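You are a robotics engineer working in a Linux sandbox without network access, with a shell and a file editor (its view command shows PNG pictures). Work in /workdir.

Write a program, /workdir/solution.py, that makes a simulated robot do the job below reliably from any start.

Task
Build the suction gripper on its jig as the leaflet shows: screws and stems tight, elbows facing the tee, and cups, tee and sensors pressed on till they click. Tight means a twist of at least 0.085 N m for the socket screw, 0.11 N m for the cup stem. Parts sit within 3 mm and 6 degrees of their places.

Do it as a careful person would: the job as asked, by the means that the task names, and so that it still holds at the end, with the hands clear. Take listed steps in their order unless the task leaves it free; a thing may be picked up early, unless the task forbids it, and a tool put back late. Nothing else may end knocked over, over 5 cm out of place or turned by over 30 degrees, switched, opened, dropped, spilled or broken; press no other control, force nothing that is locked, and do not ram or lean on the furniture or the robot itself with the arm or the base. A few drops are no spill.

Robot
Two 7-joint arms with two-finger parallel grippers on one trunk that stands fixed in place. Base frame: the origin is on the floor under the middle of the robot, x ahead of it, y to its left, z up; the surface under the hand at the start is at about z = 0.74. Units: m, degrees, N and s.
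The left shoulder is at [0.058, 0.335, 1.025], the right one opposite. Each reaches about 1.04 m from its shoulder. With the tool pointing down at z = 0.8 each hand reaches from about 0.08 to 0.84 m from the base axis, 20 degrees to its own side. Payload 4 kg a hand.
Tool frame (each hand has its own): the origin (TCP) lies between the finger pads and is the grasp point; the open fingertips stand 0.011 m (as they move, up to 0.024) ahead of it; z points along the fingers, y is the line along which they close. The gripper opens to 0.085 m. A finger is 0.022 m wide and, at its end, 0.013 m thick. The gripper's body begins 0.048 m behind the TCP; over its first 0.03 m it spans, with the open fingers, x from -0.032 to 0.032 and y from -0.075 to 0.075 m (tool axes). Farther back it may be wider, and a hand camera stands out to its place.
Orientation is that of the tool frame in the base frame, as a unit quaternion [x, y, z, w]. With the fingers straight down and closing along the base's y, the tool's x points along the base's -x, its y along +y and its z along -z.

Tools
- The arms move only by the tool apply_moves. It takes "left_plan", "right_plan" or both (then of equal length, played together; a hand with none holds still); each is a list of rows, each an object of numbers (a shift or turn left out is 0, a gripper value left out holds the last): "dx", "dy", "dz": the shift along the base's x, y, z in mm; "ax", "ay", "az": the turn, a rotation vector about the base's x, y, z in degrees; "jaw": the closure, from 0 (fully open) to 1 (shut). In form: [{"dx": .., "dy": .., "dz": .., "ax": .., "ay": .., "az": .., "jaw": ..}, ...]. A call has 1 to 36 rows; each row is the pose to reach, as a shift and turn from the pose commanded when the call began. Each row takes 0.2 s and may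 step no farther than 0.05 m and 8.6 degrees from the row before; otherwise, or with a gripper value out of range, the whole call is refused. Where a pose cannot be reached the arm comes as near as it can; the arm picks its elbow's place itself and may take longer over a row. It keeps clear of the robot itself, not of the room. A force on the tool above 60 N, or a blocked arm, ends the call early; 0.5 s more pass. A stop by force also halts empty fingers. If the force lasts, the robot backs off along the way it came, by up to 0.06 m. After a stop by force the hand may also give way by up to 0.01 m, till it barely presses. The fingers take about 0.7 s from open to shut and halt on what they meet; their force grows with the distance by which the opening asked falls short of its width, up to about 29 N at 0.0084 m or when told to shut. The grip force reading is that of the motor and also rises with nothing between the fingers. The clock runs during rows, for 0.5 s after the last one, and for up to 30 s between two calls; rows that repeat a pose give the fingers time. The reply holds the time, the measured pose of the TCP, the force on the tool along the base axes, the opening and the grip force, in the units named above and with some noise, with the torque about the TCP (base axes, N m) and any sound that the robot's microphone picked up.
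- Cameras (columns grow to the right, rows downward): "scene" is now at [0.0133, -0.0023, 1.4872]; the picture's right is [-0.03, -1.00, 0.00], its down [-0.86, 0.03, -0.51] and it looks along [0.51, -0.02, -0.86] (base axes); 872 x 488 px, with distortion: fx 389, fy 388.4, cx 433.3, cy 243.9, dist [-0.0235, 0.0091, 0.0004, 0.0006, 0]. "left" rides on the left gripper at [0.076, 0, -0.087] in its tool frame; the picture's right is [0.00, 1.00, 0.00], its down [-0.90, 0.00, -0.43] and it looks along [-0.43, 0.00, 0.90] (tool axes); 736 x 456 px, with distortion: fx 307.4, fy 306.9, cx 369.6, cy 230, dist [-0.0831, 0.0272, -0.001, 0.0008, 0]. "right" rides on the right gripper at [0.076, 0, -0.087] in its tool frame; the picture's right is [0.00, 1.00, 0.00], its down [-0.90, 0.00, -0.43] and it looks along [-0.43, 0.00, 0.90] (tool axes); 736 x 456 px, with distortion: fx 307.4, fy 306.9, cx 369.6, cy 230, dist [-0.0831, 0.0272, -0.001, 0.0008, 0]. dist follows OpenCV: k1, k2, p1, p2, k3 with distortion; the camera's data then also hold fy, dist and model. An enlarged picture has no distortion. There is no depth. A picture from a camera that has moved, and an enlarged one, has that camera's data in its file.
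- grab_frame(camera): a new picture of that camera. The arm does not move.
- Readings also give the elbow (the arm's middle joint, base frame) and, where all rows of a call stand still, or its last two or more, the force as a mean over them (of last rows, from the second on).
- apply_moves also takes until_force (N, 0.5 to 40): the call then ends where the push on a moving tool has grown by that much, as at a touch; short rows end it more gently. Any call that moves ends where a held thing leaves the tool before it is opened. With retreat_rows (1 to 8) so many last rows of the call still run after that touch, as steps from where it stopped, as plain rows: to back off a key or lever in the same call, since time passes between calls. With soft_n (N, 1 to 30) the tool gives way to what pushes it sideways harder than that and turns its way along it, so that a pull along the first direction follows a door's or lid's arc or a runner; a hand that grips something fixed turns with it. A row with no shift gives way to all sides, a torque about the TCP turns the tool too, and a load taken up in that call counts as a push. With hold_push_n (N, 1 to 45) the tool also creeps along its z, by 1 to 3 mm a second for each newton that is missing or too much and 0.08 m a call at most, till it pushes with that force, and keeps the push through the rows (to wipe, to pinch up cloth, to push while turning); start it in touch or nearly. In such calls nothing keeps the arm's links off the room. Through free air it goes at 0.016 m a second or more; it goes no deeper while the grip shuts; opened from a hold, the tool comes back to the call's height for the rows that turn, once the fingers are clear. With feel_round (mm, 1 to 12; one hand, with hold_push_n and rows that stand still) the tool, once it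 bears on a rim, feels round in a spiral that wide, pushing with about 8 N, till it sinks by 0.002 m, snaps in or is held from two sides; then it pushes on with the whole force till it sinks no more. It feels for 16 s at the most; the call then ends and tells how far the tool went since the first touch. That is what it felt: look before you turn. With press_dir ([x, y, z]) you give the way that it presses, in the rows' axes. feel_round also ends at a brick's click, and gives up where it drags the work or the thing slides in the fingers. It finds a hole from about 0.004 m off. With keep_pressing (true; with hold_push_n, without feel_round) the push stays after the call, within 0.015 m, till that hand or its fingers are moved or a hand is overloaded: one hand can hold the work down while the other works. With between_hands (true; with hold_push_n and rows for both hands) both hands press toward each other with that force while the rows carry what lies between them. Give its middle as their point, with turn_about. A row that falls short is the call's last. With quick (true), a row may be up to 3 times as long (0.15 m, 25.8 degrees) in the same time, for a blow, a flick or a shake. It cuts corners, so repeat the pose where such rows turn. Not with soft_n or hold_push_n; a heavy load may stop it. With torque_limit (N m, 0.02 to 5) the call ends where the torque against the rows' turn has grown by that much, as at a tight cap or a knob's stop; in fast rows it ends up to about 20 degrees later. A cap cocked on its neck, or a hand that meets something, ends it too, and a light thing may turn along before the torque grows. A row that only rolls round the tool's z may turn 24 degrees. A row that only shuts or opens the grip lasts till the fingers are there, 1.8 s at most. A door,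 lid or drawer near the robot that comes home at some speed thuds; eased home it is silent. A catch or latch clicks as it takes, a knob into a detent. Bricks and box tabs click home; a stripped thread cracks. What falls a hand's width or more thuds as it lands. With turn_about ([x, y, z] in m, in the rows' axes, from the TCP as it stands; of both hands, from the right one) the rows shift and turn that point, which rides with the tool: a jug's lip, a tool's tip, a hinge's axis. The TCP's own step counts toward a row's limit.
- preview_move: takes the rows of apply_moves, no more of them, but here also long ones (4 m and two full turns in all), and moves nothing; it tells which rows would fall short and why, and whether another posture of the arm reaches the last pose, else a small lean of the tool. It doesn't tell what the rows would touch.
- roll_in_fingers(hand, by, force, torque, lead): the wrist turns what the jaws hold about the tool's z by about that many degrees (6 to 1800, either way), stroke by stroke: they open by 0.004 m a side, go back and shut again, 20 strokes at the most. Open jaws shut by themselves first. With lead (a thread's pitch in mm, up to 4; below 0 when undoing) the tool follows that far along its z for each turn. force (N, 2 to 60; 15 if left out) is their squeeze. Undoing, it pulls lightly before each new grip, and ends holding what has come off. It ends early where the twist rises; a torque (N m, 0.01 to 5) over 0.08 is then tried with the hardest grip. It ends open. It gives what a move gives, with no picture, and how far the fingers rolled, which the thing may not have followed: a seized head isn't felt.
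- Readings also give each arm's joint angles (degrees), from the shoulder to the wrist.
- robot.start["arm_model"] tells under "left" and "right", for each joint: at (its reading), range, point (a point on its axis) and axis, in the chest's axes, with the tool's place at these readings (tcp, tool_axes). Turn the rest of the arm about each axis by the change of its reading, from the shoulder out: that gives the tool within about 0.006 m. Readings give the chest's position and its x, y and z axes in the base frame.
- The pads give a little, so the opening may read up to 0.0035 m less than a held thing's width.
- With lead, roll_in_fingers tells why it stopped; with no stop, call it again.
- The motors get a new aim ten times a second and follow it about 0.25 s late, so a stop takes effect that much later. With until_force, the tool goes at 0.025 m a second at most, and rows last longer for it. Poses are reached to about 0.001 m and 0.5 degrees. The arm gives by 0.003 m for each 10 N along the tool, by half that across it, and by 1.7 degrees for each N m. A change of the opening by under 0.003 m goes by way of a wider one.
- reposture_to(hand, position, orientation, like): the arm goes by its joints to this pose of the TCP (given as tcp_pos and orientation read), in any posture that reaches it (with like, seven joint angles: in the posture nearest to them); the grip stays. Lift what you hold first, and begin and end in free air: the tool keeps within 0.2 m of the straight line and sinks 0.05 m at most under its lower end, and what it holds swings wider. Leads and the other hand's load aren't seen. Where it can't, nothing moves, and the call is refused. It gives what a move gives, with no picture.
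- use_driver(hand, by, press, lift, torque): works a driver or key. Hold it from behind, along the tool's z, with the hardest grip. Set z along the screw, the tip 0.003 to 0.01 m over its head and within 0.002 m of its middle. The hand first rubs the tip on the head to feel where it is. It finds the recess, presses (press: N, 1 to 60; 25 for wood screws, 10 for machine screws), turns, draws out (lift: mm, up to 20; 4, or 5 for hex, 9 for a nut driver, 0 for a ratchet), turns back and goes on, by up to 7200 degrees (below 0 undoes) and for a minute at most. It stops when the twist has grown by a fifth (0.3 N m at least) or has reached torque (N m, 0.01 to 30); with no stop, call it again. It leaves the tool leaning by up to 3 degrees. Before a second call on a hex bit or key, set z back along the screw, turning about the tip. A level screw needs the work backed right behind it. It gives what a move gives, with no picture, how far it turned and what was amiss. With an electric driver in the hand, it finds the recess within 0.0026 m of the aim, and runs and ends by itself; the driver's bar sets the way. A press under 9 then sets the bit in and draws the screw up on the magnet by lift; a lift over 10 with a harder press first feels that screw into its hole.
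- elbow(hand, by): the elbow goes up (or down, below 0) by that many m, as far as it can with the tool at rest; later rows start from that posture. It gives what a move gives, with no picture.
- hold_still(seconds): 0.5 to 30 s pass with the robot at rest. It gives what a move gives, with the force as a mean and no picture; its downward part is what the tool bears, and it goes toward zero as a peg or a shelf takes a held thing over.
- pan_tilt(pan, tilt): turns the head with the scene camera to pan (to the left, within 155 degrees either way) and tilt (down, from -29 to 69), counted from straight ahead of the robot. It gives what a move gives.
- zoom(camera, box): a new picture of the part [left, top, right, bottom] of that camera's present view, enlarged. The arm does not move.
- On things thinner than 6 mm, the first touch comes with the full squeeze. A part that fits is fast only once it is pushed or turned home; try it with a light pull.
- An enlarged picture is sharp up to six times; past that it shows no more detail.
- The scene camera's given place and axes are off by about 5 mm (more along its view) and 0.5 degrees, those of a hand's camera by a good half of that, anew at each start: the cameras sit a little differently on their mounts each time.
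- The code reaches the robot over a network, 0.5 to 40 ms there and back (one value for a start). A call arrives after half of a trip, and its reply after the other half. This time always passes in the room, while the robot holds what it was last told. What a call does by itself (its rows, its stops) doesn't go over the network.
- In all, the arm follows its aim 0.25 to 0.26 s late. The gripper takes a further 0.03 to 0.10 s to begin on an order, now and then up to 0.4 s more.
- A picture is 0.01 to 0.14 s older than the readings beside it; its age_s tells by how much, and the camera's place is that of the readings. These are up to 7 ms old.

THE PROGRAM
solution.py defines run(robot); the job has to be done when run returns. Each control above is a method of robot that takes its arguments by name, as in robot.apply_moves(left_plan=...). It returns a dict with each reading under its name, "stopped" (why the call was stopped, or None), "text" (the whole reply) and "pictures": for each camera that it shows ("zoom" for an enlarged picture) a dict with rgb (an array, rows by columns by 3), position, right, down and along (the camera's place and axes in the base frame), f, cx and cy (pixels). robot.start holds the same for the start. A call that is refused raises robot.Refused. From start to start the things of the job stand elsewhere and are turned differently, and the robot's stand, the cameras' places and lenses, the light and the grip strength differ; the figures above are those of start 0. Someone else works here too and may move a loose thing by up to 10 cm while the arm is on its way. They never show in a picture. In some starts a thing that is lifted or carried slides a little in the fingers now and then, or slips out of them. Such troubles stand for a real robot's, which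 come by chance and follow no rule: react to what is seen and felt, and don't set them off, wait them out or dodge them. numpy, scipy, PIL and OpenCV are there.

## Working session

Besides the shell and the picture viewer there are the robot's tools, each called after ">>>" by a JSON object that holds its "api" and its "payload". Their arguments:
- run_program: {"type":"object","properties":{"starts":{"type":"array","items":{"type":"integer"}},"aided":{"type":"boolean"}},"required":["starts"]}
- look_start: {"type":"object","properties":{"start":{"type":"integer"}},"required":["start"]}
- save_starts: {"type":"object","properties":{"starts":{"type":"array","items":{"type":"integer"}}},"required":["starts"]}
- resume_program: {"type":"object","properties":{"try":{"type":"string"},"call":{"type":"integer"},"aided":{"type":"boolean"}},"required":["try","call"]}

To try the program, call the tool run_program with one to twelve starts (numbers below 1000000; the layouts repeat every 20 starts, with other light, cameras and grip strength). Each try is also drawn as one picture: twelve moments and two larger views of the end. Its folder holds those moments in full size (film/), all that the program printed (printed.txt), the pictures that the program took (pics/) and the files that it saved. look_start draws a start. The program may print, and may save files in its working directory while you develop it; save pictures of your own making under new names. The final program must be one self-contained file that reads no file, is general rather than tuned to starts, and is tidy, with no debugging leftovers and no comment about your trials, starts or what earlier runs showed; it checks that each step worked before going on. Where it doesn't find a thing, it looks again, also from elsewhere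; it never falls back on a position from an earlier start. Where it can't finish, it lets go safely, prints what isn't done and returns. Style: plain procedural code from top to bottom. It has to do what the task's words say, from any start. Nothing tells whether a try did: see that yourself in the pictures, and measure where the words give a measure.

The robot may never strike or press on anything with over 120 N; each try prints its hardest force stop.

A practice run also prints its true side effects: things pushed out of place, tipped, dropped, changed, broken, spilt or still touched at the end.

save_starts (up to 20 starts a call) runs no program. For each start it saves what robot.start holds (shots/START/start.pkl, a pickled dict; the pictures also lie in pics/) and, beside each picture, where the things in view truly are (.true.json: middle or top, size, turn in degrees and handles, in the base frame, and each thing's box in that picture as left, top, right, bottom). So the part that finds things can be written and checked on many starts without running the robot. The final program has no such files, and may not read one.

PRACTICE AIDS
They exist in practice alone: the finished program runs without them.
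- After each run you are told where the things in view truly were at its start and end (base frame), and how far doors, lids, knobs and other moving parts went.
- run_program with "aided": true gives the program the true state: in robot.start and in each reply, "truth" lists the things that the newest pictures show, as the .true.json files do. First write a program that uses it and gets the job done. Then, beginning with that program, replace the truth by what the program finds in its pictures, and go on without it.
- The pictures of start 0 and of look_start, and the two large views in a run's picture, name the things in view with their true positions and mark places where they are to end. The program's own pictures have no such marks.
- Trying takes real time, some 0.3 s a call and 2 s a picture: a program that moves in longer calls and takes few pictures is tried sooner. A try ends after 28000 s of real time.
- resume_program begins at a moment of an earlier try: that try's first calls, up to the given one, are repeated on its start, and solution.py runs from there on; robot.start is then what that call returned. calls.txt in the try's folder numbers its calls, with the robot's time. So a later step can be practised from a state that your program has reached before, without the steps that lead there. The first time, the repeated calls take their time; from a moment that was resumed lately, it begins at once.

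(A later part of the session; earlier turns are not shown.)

```bash
cd /workdir && tail -n +68 runs/015_start0/solution.py | cut -c1-220; cut -c1-170 runs/015_start0/out.txt | head -120
```

```text
    if pose(hand)[0][2]*1000>z-depth+2.5:
        call('apply_moves',**{hand+'_plan':[{}]*3},hold_push_n=push,feel_round=feel); brief(hand,tag+' feel')
def leave(hand,w,tag):
    grip(hand,jaw(w+8)); brief(hand,tag+' open'); rel(hand,[0,0,60],3); r=snap(hand,tag+' done',[220,110,520,296])
def truth(*names):
    r=call('grab_frame',camera='scene')
    for t in r.get('truth',[]):
        if t['name'].split()[-1] in names: print('   T',t['name'],t['centre'],t['yaw'],t['tilt'],t['foot_top_z'])
J=np.array([410.2,50.7])
def b2(hand,tag):
    r=S['r']; p,R=pose(hand)
    ex=[l for l in r['text'].split('\n') if not l.startswith(('left_','right_','chest','head','clock','left joints','right joints'))]
    print(tag,r['clock'],np.round(p*1000,1),'yaw',round((R*down(0).inv()).as_euler('zyx',degrees=True)[0]),'j7',r[hand+'_joint angles'][6],'F',r.get(hand+'_mean force',r[hand+'_wrist_force']),'T',r[hand+'_ft_torque'],'op
def roll(hand,deg,dz=0,step=24,j=None,**kw):
    n=int(np.ceil(abs(deg)/step))
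    rows=[dict(az=deg*(i+1)/n,dz=dz*(i+1)/n) for i in range(n)]
    if j is not None:
        for r in rows: r['jaw']=j
    return call('apply_moves',**{hand+'_plan':rows},**kw)
def tz(hand,n=3):
    T=[];F=[]
    for i in range(n): call('hold_still',seconds=0.5); T.append(S['r'][hand+'_ft_torque']); F.append(S['r'][hand+'_mean force'])
    return np.round(np.mean(T,0),3),np.round(np.mean(F,0),1)
def tr(name,p):
    r=call('grab_frame',camera='scene'); c=[t for t in r['truth'] if t['name'].endswith(name)]
    if not c: return None
    t=min(c,key=lambda t:np.linalg.norm(np.array(t['centre'][:2])*1000-p[:2])); return t['centre'],t['yaw'],t['tilt']
import sys
def yawof(h): return (pose(h)[1]*down(0).inv()).as_euler('zyx',degrees=True)[0]
def curve(h,name,s,step,n,c=None):
    out=[]
    for k in range(n):
        p=pose(h)[0]*1000; c=[(s[0]-p[0])/1000,(s[1]-p[1])/1000,0]
        r=call('apply_moves',**{h+'_plan':[dict(az=step)]},turn_about=c)
        T=np.array(r[h+'_ft_torque']); F=np.array(r[h+'_wrist_force']); t2,F=tz(h,1)
        c=np.array(c); t=(T[2]+t2[2])/2-(c[0]*F[1]-c[1]*F[0])
        out.append('%d:%.2f/%d/%.1f%s'%(yawof(h),t,tr(name,s)[1],r[h+'_opening']*1000,'!' if 'heard' in r['text'] else ''))
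    print('   ',name,*out,flush=True)
def circ(h,r,push):
    a=np.radians(np.arange(0,450,45))
    return call('apply_moves',**{h+'_plan':[dict(dx=r*np.cos(t),dy=r*np.sin(t)) for t in a]+[{}]*2},hold_push_n=push)
def put(h,name,s,yaw,z0,z1):
    mm(h,[*s,930],yaw); mm(h,[*s,z0+4],yaw); snap(h,name+' hover',[250,180,490,328])
    rel(h,[0,0,z1-z0-8],int((z0-z1)/3)+3,until_force=4); b2(h,name+' down')
    for r in (1.2,2.2):
        if pose(h)[0][2]*1000>z0-2:
            circ(h,r,4); b2(h,'circ')
    z=pose(h)[0][2]*1000
    if z>z1+2: rel(h,[0,0,z1-z-4],int((z-z1)/3)+2,until_force=4); b2(h,name+' down2')
    print(tr(name,s))
def press(h,name,s):
    for f in (8,14,20,28,36):
        r=call('apply_moves',**{h+'_plan':[{}]*5},hold_push_n=f); b2(h,'press %d'%f); print(tr(name,s))
        if 'click' in r['text']: break
def run(robot):
    sys.stdout=open('out.txt','w')
    init(robot); h='left'
    s=J+[0,-18]
    def at(yaw,z): return [*(s-np.array([np.cos(np.radians(yaw)),np.sin(np.radians(yaw))])*6),z]
    mm(h,at(70,880),70,jaw=jaw(16)); mm(h,at(70,831+tip(10)),70,step=12); grip(h,1)
    curve(h,'screw',s,5,9); curve(h,'screw',s,-3,16); grip(h,jaw(16)); print(tr('screw',s))
    rel(h,[0,0,60],3)
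    for xy,dy in (([466,265],-55),([469,319],55)):
        pick(h,xy,87,770,8,'stem')
        mm(h,[*(J+[0,dy]),910],87); roll(h,178)
        s=J+[0,dy]
        put(h,'stem',s,265,877.3,874)
        r=roll(h,-300,hold_push_n=4); b2(h,'stroke')
        grip(h,jaw(16))
        for k in range(3):
            roll(h,S['r']['left_joint angles'][6]+150,j=jaw(16)); grip(h,1)
            r=roll(h,-312,dz=-0.8); grip(h,jaw(16)); print(tr('stem',s))
        y=tr('stem',s)[1]; y=(y+90)%60+60
        grip(h,jaw(28)); roll(h,(y-yawof(h))%360); mm(h,[*s,834+tip(17)]); grip(h,1); b2(h,'hex')
        curve(h,'stem',s,-3,12 if dy<0 else 4)
        grip(h,jaw(28)); print(tr('stem',s))
        rel(h,[0,0,70],3)
    mm(h,[400,300,950],0); h='right'
    for (x,y,a),dy in (((314,40,118),-55),((601,-137,-100),55)):
        xy=np.array([x,y])-7*np.array([np.cos(np.radians(a)),np.sin(np.radians(a))])
        yaw=-62 if a>0 else -100; yaw2=-90
        pick(h,xy,yaw,741.5,18,'elbow'); put(h,'elbow',J+[0,dy],yaw2,873+1.5+tip(18),843+1.5+tip(18)); leave(h,18,'elbow'); print(tr('elbow',J+[0,dy]))
    for xy,dy in (([313,-8],-55),([642,105],55)):
        pick(h,xy,-90,741.5,16,'spacer'); put(h,'spacer',J+[0,dy],-90,873+1.5+tip(16),856+1.5+tip(16)); leave(h,16,'spacer')
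    for xy,dy in (([538,-176],-55),([344,-277],55)):
        pick(h,xy,-90,743,21,'cup'); put(h,'cup',J+[0,dy],-90,873+3+tip(21),866+3+tip(21)); press(h,'cup',J+[0,dy]); leave(h,21,'cup')
    mm(h,[400,-300,950],0); h='left'
    pick(h,[572,219],87,768,14,'tee'); put(h,'tee',J,90,830+21+tip(14),822+21+tip(14)); press(h,'tee',J); leave(h,14,'tee')
    for xy,dy in (([521,262],-87),([524,316],87)):
        pick(h,xy,87,785,12,'sensor'); put(h,'sensor',J+[0,dy],90,830+38+tip(12),822+38+tip(12)); press(h,'sensor',J+[0,dy]); leave(h,12,'sensor')
    save(); sys.stdout.flush()
    screw 74:-0.03/81/9.3 80:-0.03/86/9.3 84:-0.02/91/9.3 89:-0.01/96/9.3 94:-0.04/101/9.3 99:-0.01/106/9.3 105:-0.05/111/9.3 110:-0.03/116/9.3 115:-0.01/121/9.3
    screw 112:-0.02/118/9.3 109:0.01/115/9.3 106:-0.03/113/9.3 103:-0.02/110/9.3 100:0.01/107/9.3 97:-0.00/104/9.3 93:0.01/101/9.3 91:0.01/99/9.3 88:0.01/96/9.3 85:0.02/9
([0.411, 0.032, 0.826], 95.0, 0)
stem grip 577.5 [0.4668, 0.2642, 0.7955] rv [-0.1  0.  87.2] F [-0.18, -0.32, 0.25] T [0.01, 0.02, 0.04] op 0.009 28.9
stem down 588.6 [410.4  -3.1 875.3] yaw -95 j7 -83.0 F [0.6, 0.3, 0.8] T [-0.01, 0.01, -0.03] op 0.009 29.5 stopped in row 4 (left hand): the force on the tool changed by
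([0.41, -0.006, 0.852], 85.0, 0)
stroke 597.0 [409.7  -4.5 872.8] yaw -35 j7 165.2 F [0.1, 0.1, 3.4] T [0.02, 0.03, 0.04] op 0.009 28.5
([0.411, -0.005, 0.85], -165.0, 0)
([0.411, -0.005, 0.849], -118.0, 0)
([0.41, -0.005, 0.848], 99.0, 0)
hex 638.9 [411.6  -1.5 855.7] yaw 69 j7 75.0 F [-0.25, -0.15, 0.28] T [0.01, 0.05, 0.04] op 0.017 28.9
    stem 66:0.15/96/17.0 63:0.18/93/17.0 60:0.14/90/17.0 57:0.20/88/17.0 54:0.17/85/17.0 51:0.27/82/17.1 48:0.42/82/17.4 45:0.39/82/18.1 42:0.31/82/18.4 39:0.35/82/18.4 3
([0.409, -0.005, 0.848], 82.0, 0)
stem grip 669.8 [0.4677, 0.3181, 0.7949] rv [-0.1  0.  87.2] F [0.79, 0.13, 0.19] T [0.02, -0.06, -0.01] op 0.0088 29.2
stem down 680.3 [407.2 104.6 878.6] yaw -95 j7 -62.8 F [0.6, -0.4, 1.9] T [-0.01, -0.01, -0.02] op 0.0088 28.5 stopped in row 3 (left hand): the force on the tool changed
circ 683.2 [408.4 104.1 877. ] yaw -95 j7 -63.0 F [0.2, -1.0, 3.6] T [-0.01, 0.01, -0.03] op 0.0088 28.9
circ 686.1 [408.4 104.1 877. ] yaw -95 j7 -63.3 F [0.0, 0.5, 3.5] T [-0.05, -0.03, 0.01] op 0.0088 29.1
stem down2 687.1 [408.5 104.1 877.4] yaw -95 j7 -63.4 F [0.8, 0.1, 0.8] T [0.01, -0.02, 0.01] op 0.0088 28.6 stopped in row 2 (left hand): the force on the tool changed b
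([0.409, 0.103, 0.854], 85.0, 0)
stroke 695.4 [408.5 105.  873.7] yaw -35 j7 176.8 F [0.3, 4.5, 4.3] T [0.01, 0.02, 0.02] op 0.0088 28.6
([0.409, 0.105, 0.851], -167.0, 0)
([0.409, 0.105, 0.85], -119.0, 0)
([0.409, 0.105, 0.848], -72.0, 0)
hex 736.5 [411.  105.8 858.3] yaw 78 j7 75.2 F [-0.33, 0.54, 0.16] T [0.02, 0.03, 0.0] op 0.0167 28.8
    stem 75:-0.00/-75/16.7 72:-0.00/-78/16.7 69:-0.00/-81/16.7 65:-0.01/-84/16.7
([0.41, 0.105, 0.848], -84.0, 0)
elbow grip 756.0 [0.3165, 0.0336, 0.7657] rv [  0.1  -0.1 -62.3] F [-0.15, 0.18, 0.18] T [-0.02, -0.04, 0.0] op 0.0177 28.1
elbow down 762.3 [409.7  -3.5 896.2] yaw -90 j7 32.7 F [0.0, 0.4, 0.8] T [-0.03, 0.01, 0.02] op 0.0177 28.4 stopped in row 5 (right hand): the force on the tool changed b
elbow down2 763.2 [409.9  -3.4 896. ] yaw -90 j7 32.7 F [-1.9, -0.2, 0.1] T [0.01, -0.01, 0.0] op 0.0177 29.2 stopped in row 2 (right hand): the force on the tool changed
([0.411, 0.002, 0.876], 89.0, 0)
elbow open 764.4 [0.4112, -0.0028, 0.896] rv [  0.1  -0.1 -90. ] F [-0.15, -0.28, 0.17] T [0.02, 0.01, -0.01] op 0.0256 0.0
([0.411, 0.002, 0.849], 89.0, 0)
elbow grip 772.9 [0.6017, -0.1301, 0.7668] rv [   0.4   -0.3 -100.1] F [-0.04, -0.05, -0.06] T [-0.01, 0.01, 0.0] op 0.0176 28.8
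elbow down 783.1 [410.1 107.  867.5] yaw -90 j7 26.4 F [0.0, -1.1, 2.1] T [-0.06, 0.0, -0.02] op 0.0176 29.1 stopped in row 13 (right hand): the force on the tool changed
([0.411, 0.1, 0.848], -89.0, 0)
elbow open 784.2 [0.411, 0.1078, 0.8675] rv [  0.    0.  -89.7] F [-0.12, -0.4, 0.06] T [-0.02, -0.01, -0.02] op 0.0256 0.1
([0.411, 0.098, 0.849], -90.0, 0)
spacer grip 791.6 [0.3143, -0.0083, 0.7661] rv [  0.1  -0.3 -90.4] F [0.19, 0.04, 0.18] T [-0.01, 0.02, -0.02] op 0.0162 28.8
spacer down 799.2 [410.9  -6.7 879.1] yaw -90 j7 32.7 F [-0.8, -0.5, 0.7] T [0.0, 0.0, 0.01] op 0.0162 29.1 stopped in row 8 (right hand): the force on the tool changed b
([0.41, -0.006, 0.86], -120.0, 0)
spacer open 800.4 [0.4109, -0.0067, 0.8791] rv [ -0.4  -0.3 -90.3] F [0.02, 0.02, 0.14] T [0.01, -0.03, -0.02] op 0.024 0.2
spacer grip 810.6 [0.6398, 0.1047, 0.7667] rv [ -0.1   0.  -90.3] F [-0.1, -0.25, -0.04] T [-0.02, 0.01, 0.0] op 0.0162 28.7
spacer down 819.6 [413.2 108.2 898.9] yaw -90 j7 31.7 F [-0.8, 0.0, 1.6] T [0.0, 0.0, -0.01] op 0.0162 29.4 stopped in row 4 (right hand): the force on the tool changed b
circ 822.5 [413.3 108.1 898.8] yaw -90 j7 31.7 F [-0.5, -0.2, 3.7] T [0.03, 0.02, -0.01] op 0.0162 28.4
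circ 825.4 [414.  107.7 899.5] yaw -90 j7 31.8 F [-0.2, 1.3, 4.2] T [0.0, -0.01, 0.03] op 0.0162 29.1
spacer down2 826.5 [414.1 107.8 899.5] yaw -90 j7 31.7 F [0.5, -0.3, 1.5] T [0.0, 0.0, -0.02] op 0.0162 29.3 stopped in row 3 (right hand): the force on the tool changed 
([0.414, 0.109, 0.878], 147.0, 1)
spacer open 827.6 [0.4126, 0.1065, 0.8988] rv [  0.3   0.1 -89.8] F [-0.11, -0.01, 0.71] T [-0.03, -0.02, -0.03] op 0.0244 0.0
cup grip 835.6 [0.537, -0.1766, 0.7681] rv [ -0.1  -0.3 -90. ] F [0.09, 0.01, 0.13] T [0.01, 0.0, 0.0] op 0.0212 28.8
cup down 843.2 [409.3  -3.7 900.3] yaw -90 j7 37.5 F [-0.7, -0.6, 0.3] T [0.01, 0.02, -0.01] op 0.0212 28.7 stopped in row 4 (right hand): the force on the tool changed b
circ 846.1 [411.7  -4.2 900.9] yaw -90 j7 37.4 F [0.8, -1.0, 3.4] T [-0.02, 0.01, 0.01] op 0.0212 28.3
circ 849.0 [411.4  -3.8 900.6] yaw -90 j7 37.4 F [-0.2, -0.5, 3.3] T [-0.02, 0.01, 0.04] op 0.0212 28.7
cup down2 850.0 [411.6  -4.2 900.4] yaw -90 j7 37.5 F [-1.0, 1.0, 1.4] T [-0.05, -0.03, 0.05] op 0.0212 28.7 stopped in row 2 (right hand): the force on the tool changed 
([0.41, -0.003, 0.882], -25.0, 5)
press 8 851.6 [411.3  -4.2 899.9] yaw -90 j7 37.2 F [0.49, -1.73, 6.24] T [-0.08, -0.03, 0.01] op 0.0212 28.5
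([0.41, -0.003, 0.881], -25.0, 5)
press 14 853.2 [ 4.117e+02 -7.000e-01  8.965e+02] yaw -90 j7 37.2 F [0.07, 0.14, 10.22] T [-0.07, -0.01, 0.01] op 0.0212 29.2
([0.411, -0.003, 0.879], -24.0, 17)
press 20 854.7 [411.6  -0.9 891.3] yaw -90 j7 36.9 F [-0.08, 0.63, 15.71] T [-0.05, 0.01, -0.03] op 0.0212 29.1
([0.411, -0.004, 0.875], -22.0, 28)
press 28 856.3 [4.125e+02 1.000e-01 8.910e+02] yaw -90 j7 36.9 F [-0.98, -1.42, 25.96] T [-0.05, 0.02, 0.0] op 0.0212 29.0
([0.412, -0.004, 0.874], -21.0, 31)
press 36 857.8 [4.14e+02 5.00e-01 8.86e+02] yaw -90 j7 36.8 F [-1.39, -2.33, 31.74] T [-0.18, 0.14, 0.0] op 0.0208 29.2
([0.413, -0.004, 0.874], -19.0, 35)
cup open 859.9 [0.4135, 0.003, 0.8868] rv [  1.1  -0.5 -89.7] F [0.02, 0.2, 0.12] T [-0.01, 0.01, 0.01] op 0.0292 0.0
cup grip 868.0 [0.3461, -0.2776, 0.7687] rv [  0.    0.  -89.7] F [0.06, 0.01, 0.2] T [0.01, -0.01, -0.04] op 0.0212 28.7
cup down 875.8 [412.5 106.6 901.7] yaw -90 j7 29.3 F [0.1, 0.6, 1.0] T [0.03, 0.0, -0.01] op 0.0212 29.2 stopped in row 4 (right hand): the force on the tool changed by a
circ 878.7 [412.2 106.8 901.4] yaw -90 j7 29.1 F [-0.6, 1.6, 3.5] T [-0.01, -0.01, -0.04] op 0.0212 29.0
circ 881.6 [413.2 106.5 901.2] yaw -90 j7 29.1 F [-0.2, 0.6, 3.9] T [-0.02, 0.02, -0.02] op 0.0212 28.9
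cup down2 882.8 [413.3 106.3 901.3] yaw -90 j7 29.1 F [-0.6, -0.6, 0.9] T [-0.02, 0.02, -0.01] op 0.0212 28.5 stopped in row 3 (right hand): the force on the tool changed
([0.413, 0.108, 0.882], 110.0, 4)
press 8 884.3 [413.2 107.3 900. ] yaw -90 j7 29.1 F [-0.37, 0.95, 6.1] T [0.04, 0.02, -0.01] op 0.0212 29.1
([0.413, 0.109, 0.882], 110.0, 4)
press 14 885.9 [412.9 108.4 899.2] yaw -90 j7 29.0 F [-0.07, 0.53, 12.34] T [-0.02, 0.09, 0.02] op 0.0212 28.7
([0.413, 0.11, 0.881], 110.0, 4)
press 20 887.4 [413.2 110.3 898.1] yaw -90 j7 29.0 F [-0.6, 0.21, 18.48] T [-0.06, 0.1, 0.0] op 0.0212 28.5
([0.413, 0.111, 0.881], 110.0, 4)
press 28 889.0 [414.2 112.2 898.4] yaw -90 j7 29.0 F [-0.97, 1.73, 24.93] T [0.03, 0.13, -0.01] op 0.0212 28.4
([0.414, 0.112, 0.88], 111.0, 8)
press 36 890.6 [413.  114.5 888.7] yaw -90 j7 28.7 F [0.01, 3.82, 28.34] T [-0.09, 0.18, -0.1] op 0.0207 28.4
([0.412, 0.113, 0.877], 112.0, 27)
cup open 892.6 [0.4143, 0.1132, 0.8848] rv [  1.    0.8 -90.3] F [-0.21, -0.11, 0.21] T [0.01, 0.0, -0.01] op 0.029 0.0
tee grip 903.9 [0.5727, 0.2174, 0.7928] rv [-0.3  0.1 86.5] F [-0.08, -0.28, 0.14] T [-0.02, -0.02, -0.01] op 0.0138 28.6
tee down 910.6 [411.4  50.4 876.2] yaw 90 j7 58.7 F [-0.6, 0.4, 0.6] T [0.01, 0.03, -0.02] op 0.0138 29.1 stopped in row 3 (left hand): the force on the tool changed by a
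circ 913.5 [411.6  50.5 876.1] yaw 90 j7 58.6 F [-0.1, 0.0, 4.3] T [0.04, -0.01, 0.02] op 0.0138 28.4
circ 916.4 [410.4  50.  869.9] yaw 90 j7 58.9 F [-1.6, -2.1, 1.4] T [-0.08, 0.1, -0.02] op 0.0138 28.5
tee down2 917.4 [410.6  49.8 868.8] yaw 90 j7 59.0 F [-0.3, -2.1, -0.3] T [-0.08, 0.03, 0.02] op 0.0138 28.9 heard: snap stopped in row 2 (left hand): the force on the to
None
press 8 919.0 [410.7  49.7 868.8] yaw 90 j7 59.0 F [-3.66, -0.91, 7.68] T [-0.01, 0.11, 0.01] op 0.0138 28.1
None
press 14 920.5 [410.6  49.7 868.8] yaw 90 j7 58.9 F [-4.25, -0.14, 12.75] T [0.06, 0.12, 0.02] op 0.0138 28.8
None
press 20 922.1 [410.7  49.6 868.8] yaw 90 j7 58.9 F [-6.8, 1.38, 19.43] T [0.11, 0.22, 0.01] op 0.0138 28.9
None
press 28 923.6 [410.7  49.5 867.3] yaw 90 j7 59.0 F [-6.96, 2.24, 25.57] T [0.06, 0.18, 0.01] op 0.0138 28.9
None
press 36 925.2 [410.3  47.7 857.7] yaw 90 j7 59.3 F [-7.96, 1.77, 28.51] T [0.08, 0.24, 0.02] op 0.0138 28.5
None
tee open 926.8 [0.4125, 0.0497, 0.8584] rv [-0.4  0.5 89.7] F [-0.23, 0.23, 0.05] T [-0.01, 0.02, -0.01] op 0.0224 0.0
sensor grip 933.8 [0.5209, 0.2601, 0.81] rv [ 0.1 -0.1 87. ] F [0.24, -0.05, -0.22] T [0.01, 0.0, -0.02] op 0.012 28.6
sensor down 941.2 [411.5 -36.7 890.6] yaw 90 j7 49.4 F [0.1, -0.3, 1.4] T [0.01, 0.0, 0.0] op 0.012 28.6 stopped in row 4 (left hand): the force on the tool changed by as
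circ 944.1 [409.2 -34.9 890.9] yaw 90 j7 49.4 F [0.3, -0.8, 3.6] T [-0.04, -0.04, 0.01] op 0.012 28.9
circ 947.1 [409.3 -34.8 890.9] yaw 90 j7 49.2 F [0.3, 0.2, 3.7] T [0.06, -0.04, -0.02] op 0.012 28.7
sensor down2 948.1 [409.6 -34.7 891.2] yaw 90 j7 49.3 F [-0.9, 0.3, 2.1] T [0.02, 0.03, 0.04] op 0.012 28.8 stopped in row 3 (left hand): the force on the tool changed by
([0.411, -0.034, 0.855], -90.0, 1)
press 8 949.7 [411.8 -35.6 890.4] yaw 90 j7 49.1 F [-0.47, 1.15, 6.39] T [0.07, 0.01, -0.01] op 0.012 28.9
([0.411, -0.035, 0.854], -90.0, 1)
press 14 951.3 [411.8 -37.7 888.4] yaw 90 j7 49.1 F [-0.75, 0.94, 12.12] T [0.04, 0.04, 0.01] op 0.012 28.6
([0.411, -0.036, 0.853], -90.0, 1)
press 20 952.8 [411.6 -40.  887.8] yaw 90 j7 49.2 F [-0.75, -0.76, 17.5] T [0.01, -0.01, -0.01] op 0.012 28.7
([0.412, -0.037, 0.852], -90.0, 4)
press 28 954.4 [412.6 -42.1 882.3] yaw 90 j7 49.2 F [-0.98, -2.01, 22.15] T [0.01, -0.07, -0.01] op 0.012 29.0
([0.413, -0.039, 0.851], -90.0, 7)
press 36 955.9 [413.4 -41.4 871.5] yaw 90 j7 49.3 F [-1.24, -2.51, 27.03] T [0.01, 0.06, 0.01] op 0.0116 28.9
([0.414, -0.04, 0.851], -90.0, 9)
sensor open 958.4 [0.4147, -0.04, 0.8749] rv [-1.1  0.3 90. ] F [-0.07, 0.02, 0.68] T [0.0, -0.01, -0.03] op 0.02 0.0 heard: thud
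sensor grip 966.2 [0.5244, 0.3166, 0.811] rv [ 0.3 -0.3 87.1] F [0.13, 0.38, -0.16] T [0.02, 0.06, -0.02] op 0.0117 28.9
sensor down 972.9 [411.7 138.6 891.1] yaw 90 j7 66.0 F [-0.2, -1.5, 0.1] T [-0.12, 0.06, -0.04] op 0.0117 28.3 stopped in row 4 (left hand): the force on the tool changed
circ 975.8 [411.3 138.  888.3] yaw 90 j7 65.6 F [1.1, 0.3, 3.2] T [0.02, -0.02, 0.01] op 0.0117 29.2
sensor down2 976.9 [411.3 137.9 887.8] yaw 90 j7 66.0 F [-0.2, -0.5, 0.1] T [-0.07, 0.01, 0.01] op 0.0117 28.1 stopped in row 3 (left hand): the force on the tool changed
```

```bash
cd /workdir && sed -n '2p;12p' runs/015_start0/out.txt; tail -n +121 runs/015_start0/out.txt | cut -c1-200; cat runs/015_start0/printed.txt | cut -c1-1500 | head -20; tail -n +82 runs/013_start0/solution.py | cut -c1-200 | tail -50; cut -c1-200 runs/013_start0/out.txt | head -60
```

```text
    screw 112:-0.02/118/9.3 109:0.01/115/9.3 106:-0.03/113/9.3 103:-0.02/110/9.3 100:0.01/107/9.3 97:-0.00/104/9.3 93:0.01/101/9.3 91:0.01/99/9.3 88:0.01/96/9.3 85:0.02/94/9.3 82:0.01/94/9.3 79:-0.02/94/9.3 76:-0.01/94/9.3 73:-0.02/94/9.3 69:-0.02/95/9.0 67:0.03/95/9.0
    stem 66:0.15/96/17.0 63:0.18/93/17.0 60:0.14/90/17.0 57:0.20/88/17.0 54:0.17/85/17.0 51:0.27/82/17.1 48:0.42/82/17.4 45:0.39/82/18.1 42:0.31/82/18.4 39:0.35/82/18.4 36:0.27/82/18.8 33:0.26/82/19.0
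([0.41, 0.138, 0.851], -90.0, 1)
press 8 978.4 [411.5 140.  887.7] yaw 90 j7 65.9 F [-1.02, 0.49, 6.4] T [0.03, 0.03, 0.0] op 0.0117 28.8
([0.411, 0.138, 0.85], -90.0, 1)
press 14 980.0 [411.7 140.5 883.1] yaw 90 j7 65.8 F [-1.25, 2.13, 10.89] T [0.09, 0.09, -0.02] op 0.0117 29.4 heard: snap
([0.412, 0.139, 0.846], -90.0, 1)
press 20 981.5 [413.2 140.6 882.8] yaw 90 j7 65.9 F [-1.4, 3.3, 18.25] T [0.07, 0.1, 0.01] op 0.0117 29.2
([0.413, 0.139, 0.845], -90.0, 1)
press 28 983.1 [414.3 139.  880.8] yaw 90 j7 66.1 F [-2.3, 3.71, 25.63] T [0.03, 0.16, -0.02] op 0.0117 29.3
([0.414, 0.139, 0.845], -90.0, 1)
press 36 984.6 [413.8 139.2 868.7] yaw 90 j7 66.1 F [-2.47, 3.61, 26.08] T [0.05, 0.11, -0.01] op 0.0114 28.7
([0.414, 0.14, 0.845], -90.0, 2)
sensor open 986.6 [0.4132, 0.1384, 0.8714] rv [-0.4  0.1 90.4] F [-0.1, -0.14, 0.47] T [-0.04, -0.01, -0.01] op 0.0199 0.0
    n=int(np.ceil(abs(deg)/step))
    rows=[dict(az=deg*(i+1)/n,dz=dz*(i+1)/n) for i in range(n)]
    if j is not None:
        for r in rows: r['jaw']=j
    return call('apply_moves',**{hand+'_plan':rows},**kw)
import sys
def run(robot):
    sys.stdout=open('out.txt','w')
    init(robot); h='left'; b2(h,'start')
    xy=[410.0,32.6]
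    mm(h,[*xy,900],0,jaw=jaw(17)); roll(h,265); b2(h,'turned')
    mm(h,[*xy,831+tip(17)],265,until_force=4); b2(h,'down')
    for k in range(3):
        roll(h,-100,step=12,torque_limit=0.06); b2(h,'free')
    mm(h,[*xy,832+tip(17)]); 
    for k in range(3):
        y=(pose(h)[1]*down(0).inv()).as_euler('zyx',degrees=True)[0]
        j7=S['r']['left_joint angles'][6]
        roll(h,j7+150,j=jaw(17)); b2(h,'back')
        grip(h,1); b2(h,'grip')
        r=roll(h,-300,torque_limit=0.15); b2(h,'stroke')
        for i in range(3): call('hold_still',seconds=0.5); print('   ',S['r']['left_ft_torque'],S['r']['left_mean force'])
        grip(h,jaw(17)); truth('screw')
        if r['stopped']: break
    rel(h,[0,0,60],3)
    j7=S['r']['left_joint angles'][6]; roll(h,j7-30)
    for xy,dy in (([466,265],-55),([469,319],55)):
        pick(h,xy,87,770,8,'stem')
        mm(h,[*(J+[0,dy]),910],87); roll(h,178)
        insert(h,J+[0,dy],265,830+23+tip(8),3,'stem')
        for k in range(10):
            if k:
                roll(h,S['r']['left_joint angles'][6]+150,j=jaw(16)); grip(h,1)
            r=roll(h,-300,torque_limit=0.16,**(dict(hold_push_n=4) if k==0 else dict(dz=-1))); b2(h,'stroke')
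            call('hold_still',seconds=0.5); print('   ',S['r']['left_ft_torque'],S['r']['left_mean force'])
            grip(h,jaw(16)); truth('stem')
            if r['stopped']: break
        rel(h,[0,0,60],3); snap('left','done',[220,110,520,296])
        j7=S['r']['left_joint angles'][6]; roll(h,j7-30)
    save(); sys.stdout.flush()
start 520.6 [409.6  68.3 918.6] yaw 25 j7 94.0 F [-0.02, 0.25, 0.18] T [0.03, -0.01, 0.0] op 0.0148 0.1
turned 526.9 [410.6  31.7 897.8] yaw -95 j7 -79.2 F [0.1, -0.2, 1.1] T [-0.01, -0.01, -0.03] op 0.0171 0.1
down 529.1 [408.5  33.4 856.3] yaw -95 j7 -76.1 F [-0.7, 0.4, 0.2] T [0.01, 0.0, 0.01] op 0.0171 0.1
free 530.3 [405.6  30.3 856.1] yaw -115 j7 -59.1 F [0.1, -0.7, 2.7] T [0.03, 0.05, 0.01] op 0.0171 0.0 stopped in row 4 (left hand): the torque grew by the amount asked; the commanded pose is now the 
free 531.3 [403.2  27.4 858. ] yaw -128 j7 -47.2 F [0.2, 0.0, 2.5] T [0.09, -0.04, -0.01] op 0.0171 0.1 stopped in row 3 (left hand): the torque grew by the amount asked; the commanded pose is now the
free 533.1 [402.6  28.  857.7] yaw 178 j7 -2.7 F [0.4, 0.4, 0.3] T [0.01, -0.02, 0.01] op 0.0171 0.1 stopped in row 7 (left hand): the torque grew by the amount asked; the commanded pose is now the me
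back 536.7 [410.  32. 856.] yaw -33 j7 -130.4 F [-1.6, -0.9, 0.8] T [0.03, 0.0, 0.0] op 0.0171 0.1
grip 537.8 [410.2  32.3 856.1] yaw -33 j7 -130.4 F [0.16, -0.32, 0.11] T [0.02, -0.03, 0.01] op 0.0097 29.1
stroke 539.3 [410.3  33.4 856. ] yaw -92 j7 -92.2 F [0.0, 0.5, 1.6] T [-0.02, 0.01, -0.02] op 0.0091 29.3 stopped in row 4 (left hand): the torque grew by the amount asked; the commanded pose is now t
    [0.07, -0.02, -0.02] [0.71, 1.21, 1.16]
    [0.06, -0.02, 0.01] [0.34, 1.44, 0.55]
    [0.02, -0.02, 0.01] [0.0, 1.57, 0.44]
   T socket screw [0.41, 0.068, 0.826] 81.0 0 [0.816, 0.836]
   T socket screw [0.409, 0.032, 0.826] 61.0 0 [0.816, 0.836]
stem grip 552.3 [0.4656, 0.2647, 0.7957] rv [ 0.3 -0.1 86.8] F [0.16, 0.08, 0.09] T [-0.01, -0.04, 0.01] op 0.0088 29.4
stem up 554.6 [0.465, 0.2641, 0.9107] rv [-0.1 -0.3 87.4] F [-1.1, 0.9, -0.1] T [0.01, -0.03, 0.01] op 0.0088 28.9
stem hover 561.6 [0.4116, -0.0045, 0.8798] rv [  0.    0.3 -95.3] F [0.1, -0.2, 0.0] T [-0.03, -0.05, -0.02] op 0.0088 29.3
stem down 563.0 [0.4113, -0.0039, 0.8764] rv [  0.    0.3 -95.3] F [0.7, 0.1, 1.8] T [0.01, -0.04, -0.03] op 0.0088 29.0 stopped in row 3 (left hand): the force on the tool changed by as much as was a
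stroke 571.3 [411.   -3.7 876.1] yaw -35 j7 166.0 F [-0.3, -0.1, 4.1] T [0.01, -0.02, -0.01] op 0.0088 28.6
    [-0.01, -0.03, 0.02] [0.38, -0.25, 4.71]
   T cup stem [0.469, 0.319, 0.772] -93.0 0 [0.747, 0.797]
   T cup stem [0.409, -0.005, 0.855] 144.0 6 [0.829, 0.881]
stroke 584.9 [411.7  -3.7 872.9] yaw -19 j7 111.9 F [-0.7, -0.6, 0.4] T [0.05, -0.05, 0.0] op 0.0 23.8
    [-0.01, 0.01, 0.01] [0.06, 0.04, 0.1]
   T cup stem [0.469, 0.319, 0.772] -93.0 0 [0.747, 0.797]
   T cup stem [0.34, -0.027, 0.748] 174.0 98 [0.732, 0.764]
stroke 597.1 [411.9  -3.3 873.4] yaw -58 j7 143.3 F [-0.9, 0.2, 0.2] T [0.02, -0.08, 0.02] op 0.0002 23.2
    [0.02, 0.01, 0.03] [-0.06, 0.08, 0.15]
   T cup stem [0.469, 0.319, 0.772] -93.0 0 [0.747, 0.797]
   T cup stem [0.34, -0.027, 0.748] 174.0 98 [0.732, 0.764]
stroke 609.9 [411.2  -4.  871.9] yaw -64 j7 148.1 F [0.1, 0.0, -0.7] T [-0.03, 0.0, -0.01] op 0.0 23.5
    [-0.02, 0.02, 0.0] [-0.08, -0.02, 0.33]
   T cup stem [0.469, 0.319, 0.772] -93.0 0 [0.747, 0.797]
   T cup stem [0.34, -0.027, 0.748] 174.0 98 [0.732, 0.764]
stroke 622.2 [409.9  -3.9 871.2] yaw -66 j7 149.1 F [-0.3, -0.3, 0.2] T [0.0, -0.05, 0.03] op 0.0 23.2
    [0.02, -0.02, 0.02] [-0.03, -0.02, 0.25]
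   T cup stem [0.469, 0.319, 0.772] -93.0 0 [0.747, 0.797]
   T cup stem [0.34, -0.027, 0.748] 174.0 98 [0.732, 0.764]
stroke 634.7 [413.6  -2.4 871. ] yaw -68 j7 150.7 F [-0.2, -0.8, 0.4] T [0.04, 0.0, 0.01] op 0.0 23.8
    [-0.01, -0.01, -0.02] [-0.07, 0.0, 0.02]
   T cup stem [0.469, 0.319, 0.772] -93.0 0 [0.747, 0.797]
   T cup stem [0.34, -0.027, 0.748] 174.0 98 [0.732, 0.764]
stroke 647.3 [411.   -2.7 869.6] yaw -67 j7 150.7 F [-0.2, 0.2, 0.0] T [-0.03, -0.03, -0.04] op 0.0 23.8
    [0.0, -0.03, 0.04] [-0.02, 0.1, 0.11]
   T cup stem [0.469, 0.319, 0.772] -93.0 0 [0.747, 0.797]
   T cup stem [0.34, -0.027, 0.748] 174.0 98 [0.732, 0.764]
stroke 659.7 [411.9  -3.9 868.3] yaw -66 j7 150.8 F [-0.4, 0.4, -0.6] T [-0.03, 0.0, -0.02] op 0.0002 23.9
    [0.02, -0.01, 0.01] [-0.17, -0.07, 0.0]
   T cup stem [0.469, 0.319, 0.772] -93.0 0 [0.747, 0.797]
   T cup stem [0.34, -0.027, 0.748] 174.0 98 [0.732, 0.764]
stroke 671.9 [412.5  -4.5 867.5] yaw -66 j7 149.7 F [0.6, -0.3, -0.2] T [0.0, -0.01, 0.01] op 0.0001 23.8
    [0.04, 0.0, 0.02] [0.03, 0.08, -0.11]
   T cup stem [0.469, 0.319, 0.772] -93.0 0 [0.747, 0.797]
   T cup stem [0.34, -0.027, 0.748] 174.0 98 [0.732, 0.764]
stroke 684.3 [411.6  -4.2 865.7] yaw -66 j7 148.5 F [-0.7, -0.7, 0.5] T [0.02, -0.05, 0.0] op 0.0 23.6
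    [-0.01, 0.04, 0.01] [0.06, 0.12, 0.14]
   T cup stem [0.469, 0.319, 0.772] -93.0 0 [0.747, 0.797]
   T cup stem [0.34, -0.027, 0.748] 174.0 98 [0.732, 0.764]
stem grip 696.0 [0.4705, 0.3203, 0.7934] rv [ 0.   0.  86.9] F [-0.53, -0.16, 0.3] T [-0.02, -0.02, -0.01] op 0.0087 29.0
stem up 698.3 [0.4678, 0.3196, 0.9111] rv [ 0.1  0.  86.9] F [-0.9, 0.1, -0.3] T [-0.02, -0.03, 0.0] op 0.0087 29.3
```

```bash
cd /workdir && cut -c1-190 runs/019_start0/out.txt | head -75; cat dev/refine.py | head -50
```

```text
1.0
0.9827412366867065
grip left 56.4 (463.1 209.9 784.0) yaw -93.4 lean 180.0 F [-1.0, -0.1, 0.1] op 7.8 [ -3  41 -29 110  32  37  47] None
0 0 -1.41 3.0
0 180 -1.41 3.0
90 0 -1.41 3.0
90 180 -1.41 3.0
180 0 -1.41 3.0
180 180 -1.41 3.0
270 0 -1.41 3.0
270 180 -1.41 3.0
meet left 60.9 (397.3 -122.2 880.2) yaw -90.0 lean 135.2 F [-0.5, 0.8, -0.3] op 7.8 [  0  49 -53 111   6   6  52] None
(400.0 -120.0 880.0) yaw -90.3 lean 135.0
standoff right 71.9 (400.5 -243.7 950.3) yaw -90.4 lean 135.1 F [0.3, -0.2, 0.4] op 85.2 [-49  28 -38 116 -32  57 -55] None
near right 73.2 (399.6 -184.7 890.1) yaw -90.1 lean 135.0 F [-0.7, -0.5, 0.3] op 21.5 [-41  37 -40 123 -36  39 -53] None
in right 75.3 (399.5 -157.8 866.9) yaw -90.1 lean 135.0 F [-0.5, -0.5, 0.1] op 21.5 [-37  41 -41 124 -39  32 -52] None
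(399.8 -159.3 865.1) yaw -90.3 lean 135.0
giver left 75.3 (397.6 -122.1 880.2) yaw -90.0 lean 135.2 F [0.6, -0.1, 0.7] op 7.8 [  0  49 -53 111   6   6  52] None
shut right 76.2 (399.0 -157.8 866.9) yaw -90.2 lean 135.0 F [-1.4, -0.6, -0.4] op 7.6 [-37  41 -41 124 -39  32 -52] None
giver left 76.2 (398.6 -120.6 879.9) yaw -89.8 lean 135.3 F [1.9, 0.4, -0.6] op 7.7 [  0  49 -53 111   6   6  52] None
open left 77.1 (397.6 -120.2 881.2) yaw -89.9 lean 135.3 F [0.5, -0.1, 0.5] op 19.9 [  0  49 -53 111   6   6  52] None
back left 78.1 (402.3 -92.7 909.2) yaw -90.4 lean 134.7 F [0.1, -0.3, -0.2] op 19.9 [ -7  47 -58 112   6  10  54] None
holder right 78.1 (399.4 -157.9 866.9) yaw -90.1 lean 135.0 F [0.2, -0.2, 0.7] op 7.6 [-37  41 -41 124 -39  32 -52] None
[{'name': 'dowel pin', 'centre': [0.399, -0.139, 0.861], 'size': [0.008, 0.008, 0.024], 'yaw': -90.0, 'tilt': 45, 'foot_top_z': [0.85, 0.872]}]
in left 80.3 (398.5 -121.1 878.4) yaw -90.6 lean 135.1 F [0.6, 0.4, 0.0] op 19.9 [  0  50 -54 111   6   7  52] None
shut left 81.4 (398.8 -121.0 878.5) yaw -90.5 lean 135.2 F [0.0, -0.5, 0.2] op 7.7 [  0  50 -54 111   7   7  52] None
open right 82.3 (399.2 -158.2 866.9) yaw -90.9 lean 135.0 F [-0.2, -0.6, 0.6] op 32.4 [-37  41 -41 125 -39  31 -52] None
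away right 83.7 (400.2 -244.8 945.7) yaw -89.8 lean 134.7 F [0.5, -1.3, -0.4] op 32.4 [-50  30 -39 117 -32  56 -55] None
holder left 83.7 (398.5 -121.2 878.3) yaw -90.4 lean 135.2 F [0.5, -0.2, -0.2] op 7.7 [  0  50 -54 111   6   7  52] None
over left 87.4 (462.9 211.1 802.5) yaw -93.2 lean 179.8 F [-0.6, 0.0, 0.1] op 7.7 [ -5  39 -31 110  31  39  49] None
put left 88.7 (463.6 209.5 792.0) yaw -93.2 lean 179.6 F [-0.3, -0.3, 1.6] op 7.7 [ -4  40 -30 110  31  38  48] stopped in row 1 (left hand): the force on the tool changed by as much as was 
grip left 96.6 (468.4 264.1 799.8) yaw -93.4 lean 179.7 F [-1.8, 0.0, 0.5] op 8.8 [-13  39 -32 111  31  39  55] None
0 0 -1.41 2.9
0 180 -1.41 2.9
90 0 -1.42 2.9
90 180 -1.42 2.9
180 0 -1.42 2.9
180 180 -1.42 2.9
270 0 -1.41 3.0
270 180 -1.41 3.0
meet left 101.3 (399.1 -121.1 882.4) yaw -90.1 lean 135.0 F [0.1, -0.6, -0.3] op 8.8 [  0  49 -54 111   6   6  52] None
(400.0 -120.0 880.0) yaw -90.3 lean 135.0
standoff right 102.0 (398.1 -243.5 950.6) yaw -89.7 lean 134.6 F [-0.5, -0.2, 0.4] op 32.4 [-50  29 -39 117 -32  56 -55] None
near right 103.4 (397.0 -185.7 889.4) yaw -90.2 lean 135.4 F [0.4, 0.1, -0.8] op 32.4 [-40  36 -39 123 -36  40 -53] None
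in right 105.4 (396.9 -160.1 867.2) yaw -89.9 lean 135.0 F [0.8, -0.4, -0.2] op 32.4 [-38  41 -41 125 -40  31 -50] None
(397.7 -159.5 865.3) yaw -89.9 lean 135.0
giver left 105.4 (399.3 -121.1 882.5) yaw -90.1 lean 135.2 F [-0.8, 0.3, -0.5] op 8.8 [  0  49 -54 111   6   6  52] None
shut right 106.5 (398.5 -159.4 867.3) yaw -89.6 lean 134.9 F [2.1, 1.0, 0.1] op 19.8 [-38  41 -42 125 -40  31 -50] None
giver left 106.5 (397.3 -122.7 881.7) yaw -90.2 lean 134.9 F [-3.1, -0.8, -1.1] op 8.8 [  0  49 -54 111   6   6  52] None
open left 107.5 (399.1 -122.1 882.5) yaw -90.2 lean 134.9 F [0.9, -0.5, -0.6] op 21.8 [  0  49 -54 111   6   6  52] None
back left 108.4 (400.3 -89.9 908.1) yaw -90.1 lean 135.0 F [-0.2, -0.8, 0.1] op 21.8 [ -7  47 -58 113   6  10  53] None
holder right 108.4 (396.3 -159.5 865.5) yaw -89.7 lean 134.8 F [0.2, 0.6, 0.3] op 19.8 [-38  41 -42 125 -40  31 -50] None
[{'name': 'cup stem', 'centre': [0.397, -0.142, 0.862], 'size': [0.017, 0.02, 0.05], 'yaw': -90.0, 'tilt': 45, 'foot_top_z': [0.838, 0.886]}]
in left 110.7 (400.3 -122.0 880.0) yaw -90.2 lean 134.9 F [0.1, 0.3, 0.1] op 21.8 [  0  50 -54 111   7   6  52] None
shut left 111.6 (398.3 -121.3 880.2) yaw -90.0 lean 135.1 F [-2.6, 0.0, 0.0] op 9.0 [  0  50 -54 111   7   7  52] None
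open right 112.9 (396.4 -160.4 865.9) yaw -89.8 lean 135.0 F [0.0, 0.9, 0.7] op 31.9 [-38  41 -42 126 -40  31 -50] None
away right 114.2 (399.2 -244.4 950.6) yaw -90.0 lean 135.1 F [0.7, 0.4, -0.1] op 31.9 [-49  29 -38 116 -32  57 -55] None
holder left 114.2 (400.6 -122.0 880.2) yaw -90.2 lean 135.0 F [0.3, 0.3, -0.5] op 9.0 [  0  50 -54 111   7   6  52] None
over left 118.2 (467.7 265.8 816.0) yaw -93.6 lean 179.5 F [-1.2, -0.3, -0.9] op 9.0 [-15  38 -34 110  31  42  56] None
put left 119.5 (468.4 262.9 806.1) yaw -93.6 lean 179.5 F [-0.4, 0.1, 0.6] op 9.0 [-14  39 -34 110  32  41  55] stopped in row 1 (left hand): the force on the tool changed by as much as was 
grip left 127.5 (521.7 262.7 807.4) yaw -93.0 lean 179.5 F [0.4, 1.0, 0.6] op 11.8 [-10  42 -29 100  28  44  60] None
0 0 -1.42 2.9
0 180 -1.42 2.9
90 0 -1.41 2.9
90 180 -1.41 2.9
180 0 -1.41 2.9
180 180 -1.41 2.9
270 0 -1.42 2.8
270 180 -1.42 2.8
meet left 132.2 (398.7 -119.7 880.3) yaw -89.7 lean 135.4 F [0.0, 0.0, 0.2] op 11.8 [  0  49 -53 111   1   7  57] None
(400.0 -120.0 880.0) yaw -89.8 lean 135.2
standoff right 133.0 (400.3 -245.3 951.4) yaw -90.3 lean 135.5 F [-0.3, 0.2, 0.0] op 31.9 [-49  28 -38 116 -32  57 -55] None
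near right 134.3 (396.8 -184.9 891.8) yaw -90.8 lean 134.9 F [-0.6, -0.4, 0.9] op 25.7 [-42  37 -40 123 -36  39 -54] None
away right 135.8 (401.2 -245.6 953.1) yaw -90.7 lean 135.5 F [0.0, 0.8, -0.4] op 25.7 [-49  28 -38 116 -32  57 -56] None
holder left 135.8 (399.0 -119.7 880.6) yaw -89.7 lean 135.5 F [0.0, -0.2, 0.2] op 11.8 [  0  49 -53 111   1   7  57] None
exec(open('/workdir/dev/lib.py').read())
def vis_idx(shape,frame,eye,screen):
    e=shape['edges']; oe=carried(inv(frame),eye); ray=oe-e[:,:3]
    a,b=(ray*e[:,6:9]).sum(1)>0,(ray*e[:,9:12]).sum(1)>0
    i=np.nonzero(np.where(e[:,12]>0,a^b,a|b))[0]
    i=i[in_sight(e[i,:3],oe,shape['planes'])]
    return i[in_sight(carried(frame,e[i,:3]),eye,screen['planes'])]
def refine(make,params,views,sig=0.7,reaches=(1.5,1.0,0.7,0.5,0.4,0.35,0.35),gslack=(3,3,3,.3,.3,3),vslack=.45):
    """views: dicts pic, frame, screen, group (shared pose correction)"""
    names=list(params); x=np.array([params[n] for n in names],float); x0=x.copy()
    groups=sorted({v['group'] for v in views}); nv=len(views); N=len(x)+6*len(groups)+3*nv; tot=np.zeros(N)
    pri=np.r_[np.full(len(x),sig),np.tile(gslack,len(groups)),np.concatenate([np.full(3,v.get('slack',vslack)) for v in views])]
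    for reach in reaches:
        sh=make(**dict(zip(names,x))); D=[]
        for k in range(len(x)):
            for eps in (1e-3,-1e-3):
                y=x.copy(); y[k]+=eps; e=make(**dict(zip(names,y)))['edges']
                if len(e)==len(sh['edges']): D.append((e[:,:3]-sh['edges'][:,:3])/eps); break
            else: D.append(0*sh['edges'][:,:3])
        A=[];B=[];W=[]
        for vi,v in enumerate(views):
            p,F=v['pic'],v['frame']; i=vis_idx(sh,F,p['camera'][:3,3],v.get('screen',NOTHING))
            px,dr=drawn(p,sh['edges'][i],F); ok=within(p,px); i,px,dr=i[ok],px[ok],dr[ok]
            if len(i)<5: continue
            pts=carried(F,sh['edges'][i,:3]); sc=pixels_per_mm(p,pts.mean(0)); wd=max(reach*sc,2)
            off,nm,me=edge_offsets(p,px,dr,np.ceil(wd))
            pull=np.stack([((project(p,pts+a*.01)-px)*nm).sum(1)*100 for a in np.eye(3)],1)
            J=np.zeros((len(i),N))
            for k in range(len(x)): J[:,k]=(pull*(D[k][i]@F[:3,:3].T)).sum(1)
            g=len(x)+6*groups.index(v['group']); own=pull@F[:3,:3]
            J[:,g:g+3]=own; J[:,g+3:g+6]=np.radians(np.cross(sh['edges'][i,:3],own)); o=len(x)+6*len(groups)+3*vi; J[:,o:o+3]=pull
            A.append(J/wd);B.append(off/wd);W.append(me)
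        A,B,W=map(np.concatenate,(A,B,W)); st=np.zeros(N)
        for _ in range(8):
            w=W/(1+(3*(B-A@st))**2)**2*2; H=A.T*w@A+np.diag(pri**-2.); st=np.linalg.solve(H,A.T*w@B-tot/pri**2)
        tot+=st; x=x+st[:len(x)]
        for vi,v in enumerate(views):
            g=len(x)+6*groups.index(v['group']); o=len(x)+6*len(groups)+3*vi
            v['frame']=nudged(v['frame']@nudged(np.eye(4),st[g:g+3],st[g+3:g+6]),st[o:o+3])
    sd=np.sqrt(np.diag(np.linalg.inv(H)))
    print(' '.join('%s=%.2f(%.2f)'%(n,a,s) for n,a,s in zip(names,x,sd)))
    return make(**dict(zip(names,x)))
def show(sh,views,out,cols=6,size=300,crop=1.35):
    mont([overlay(v['pic'],sh,v['frame'],v.get('screen',NOTHING),crop=crop,size=size) for v in views],out,cols)
def hand_screen(p):
    STATE['reading']=p['reading']; return joined(*(placed(fingers(opening(h)),tool(h) if h!=p['source'] else p['tool']) for h in HANDS))
```

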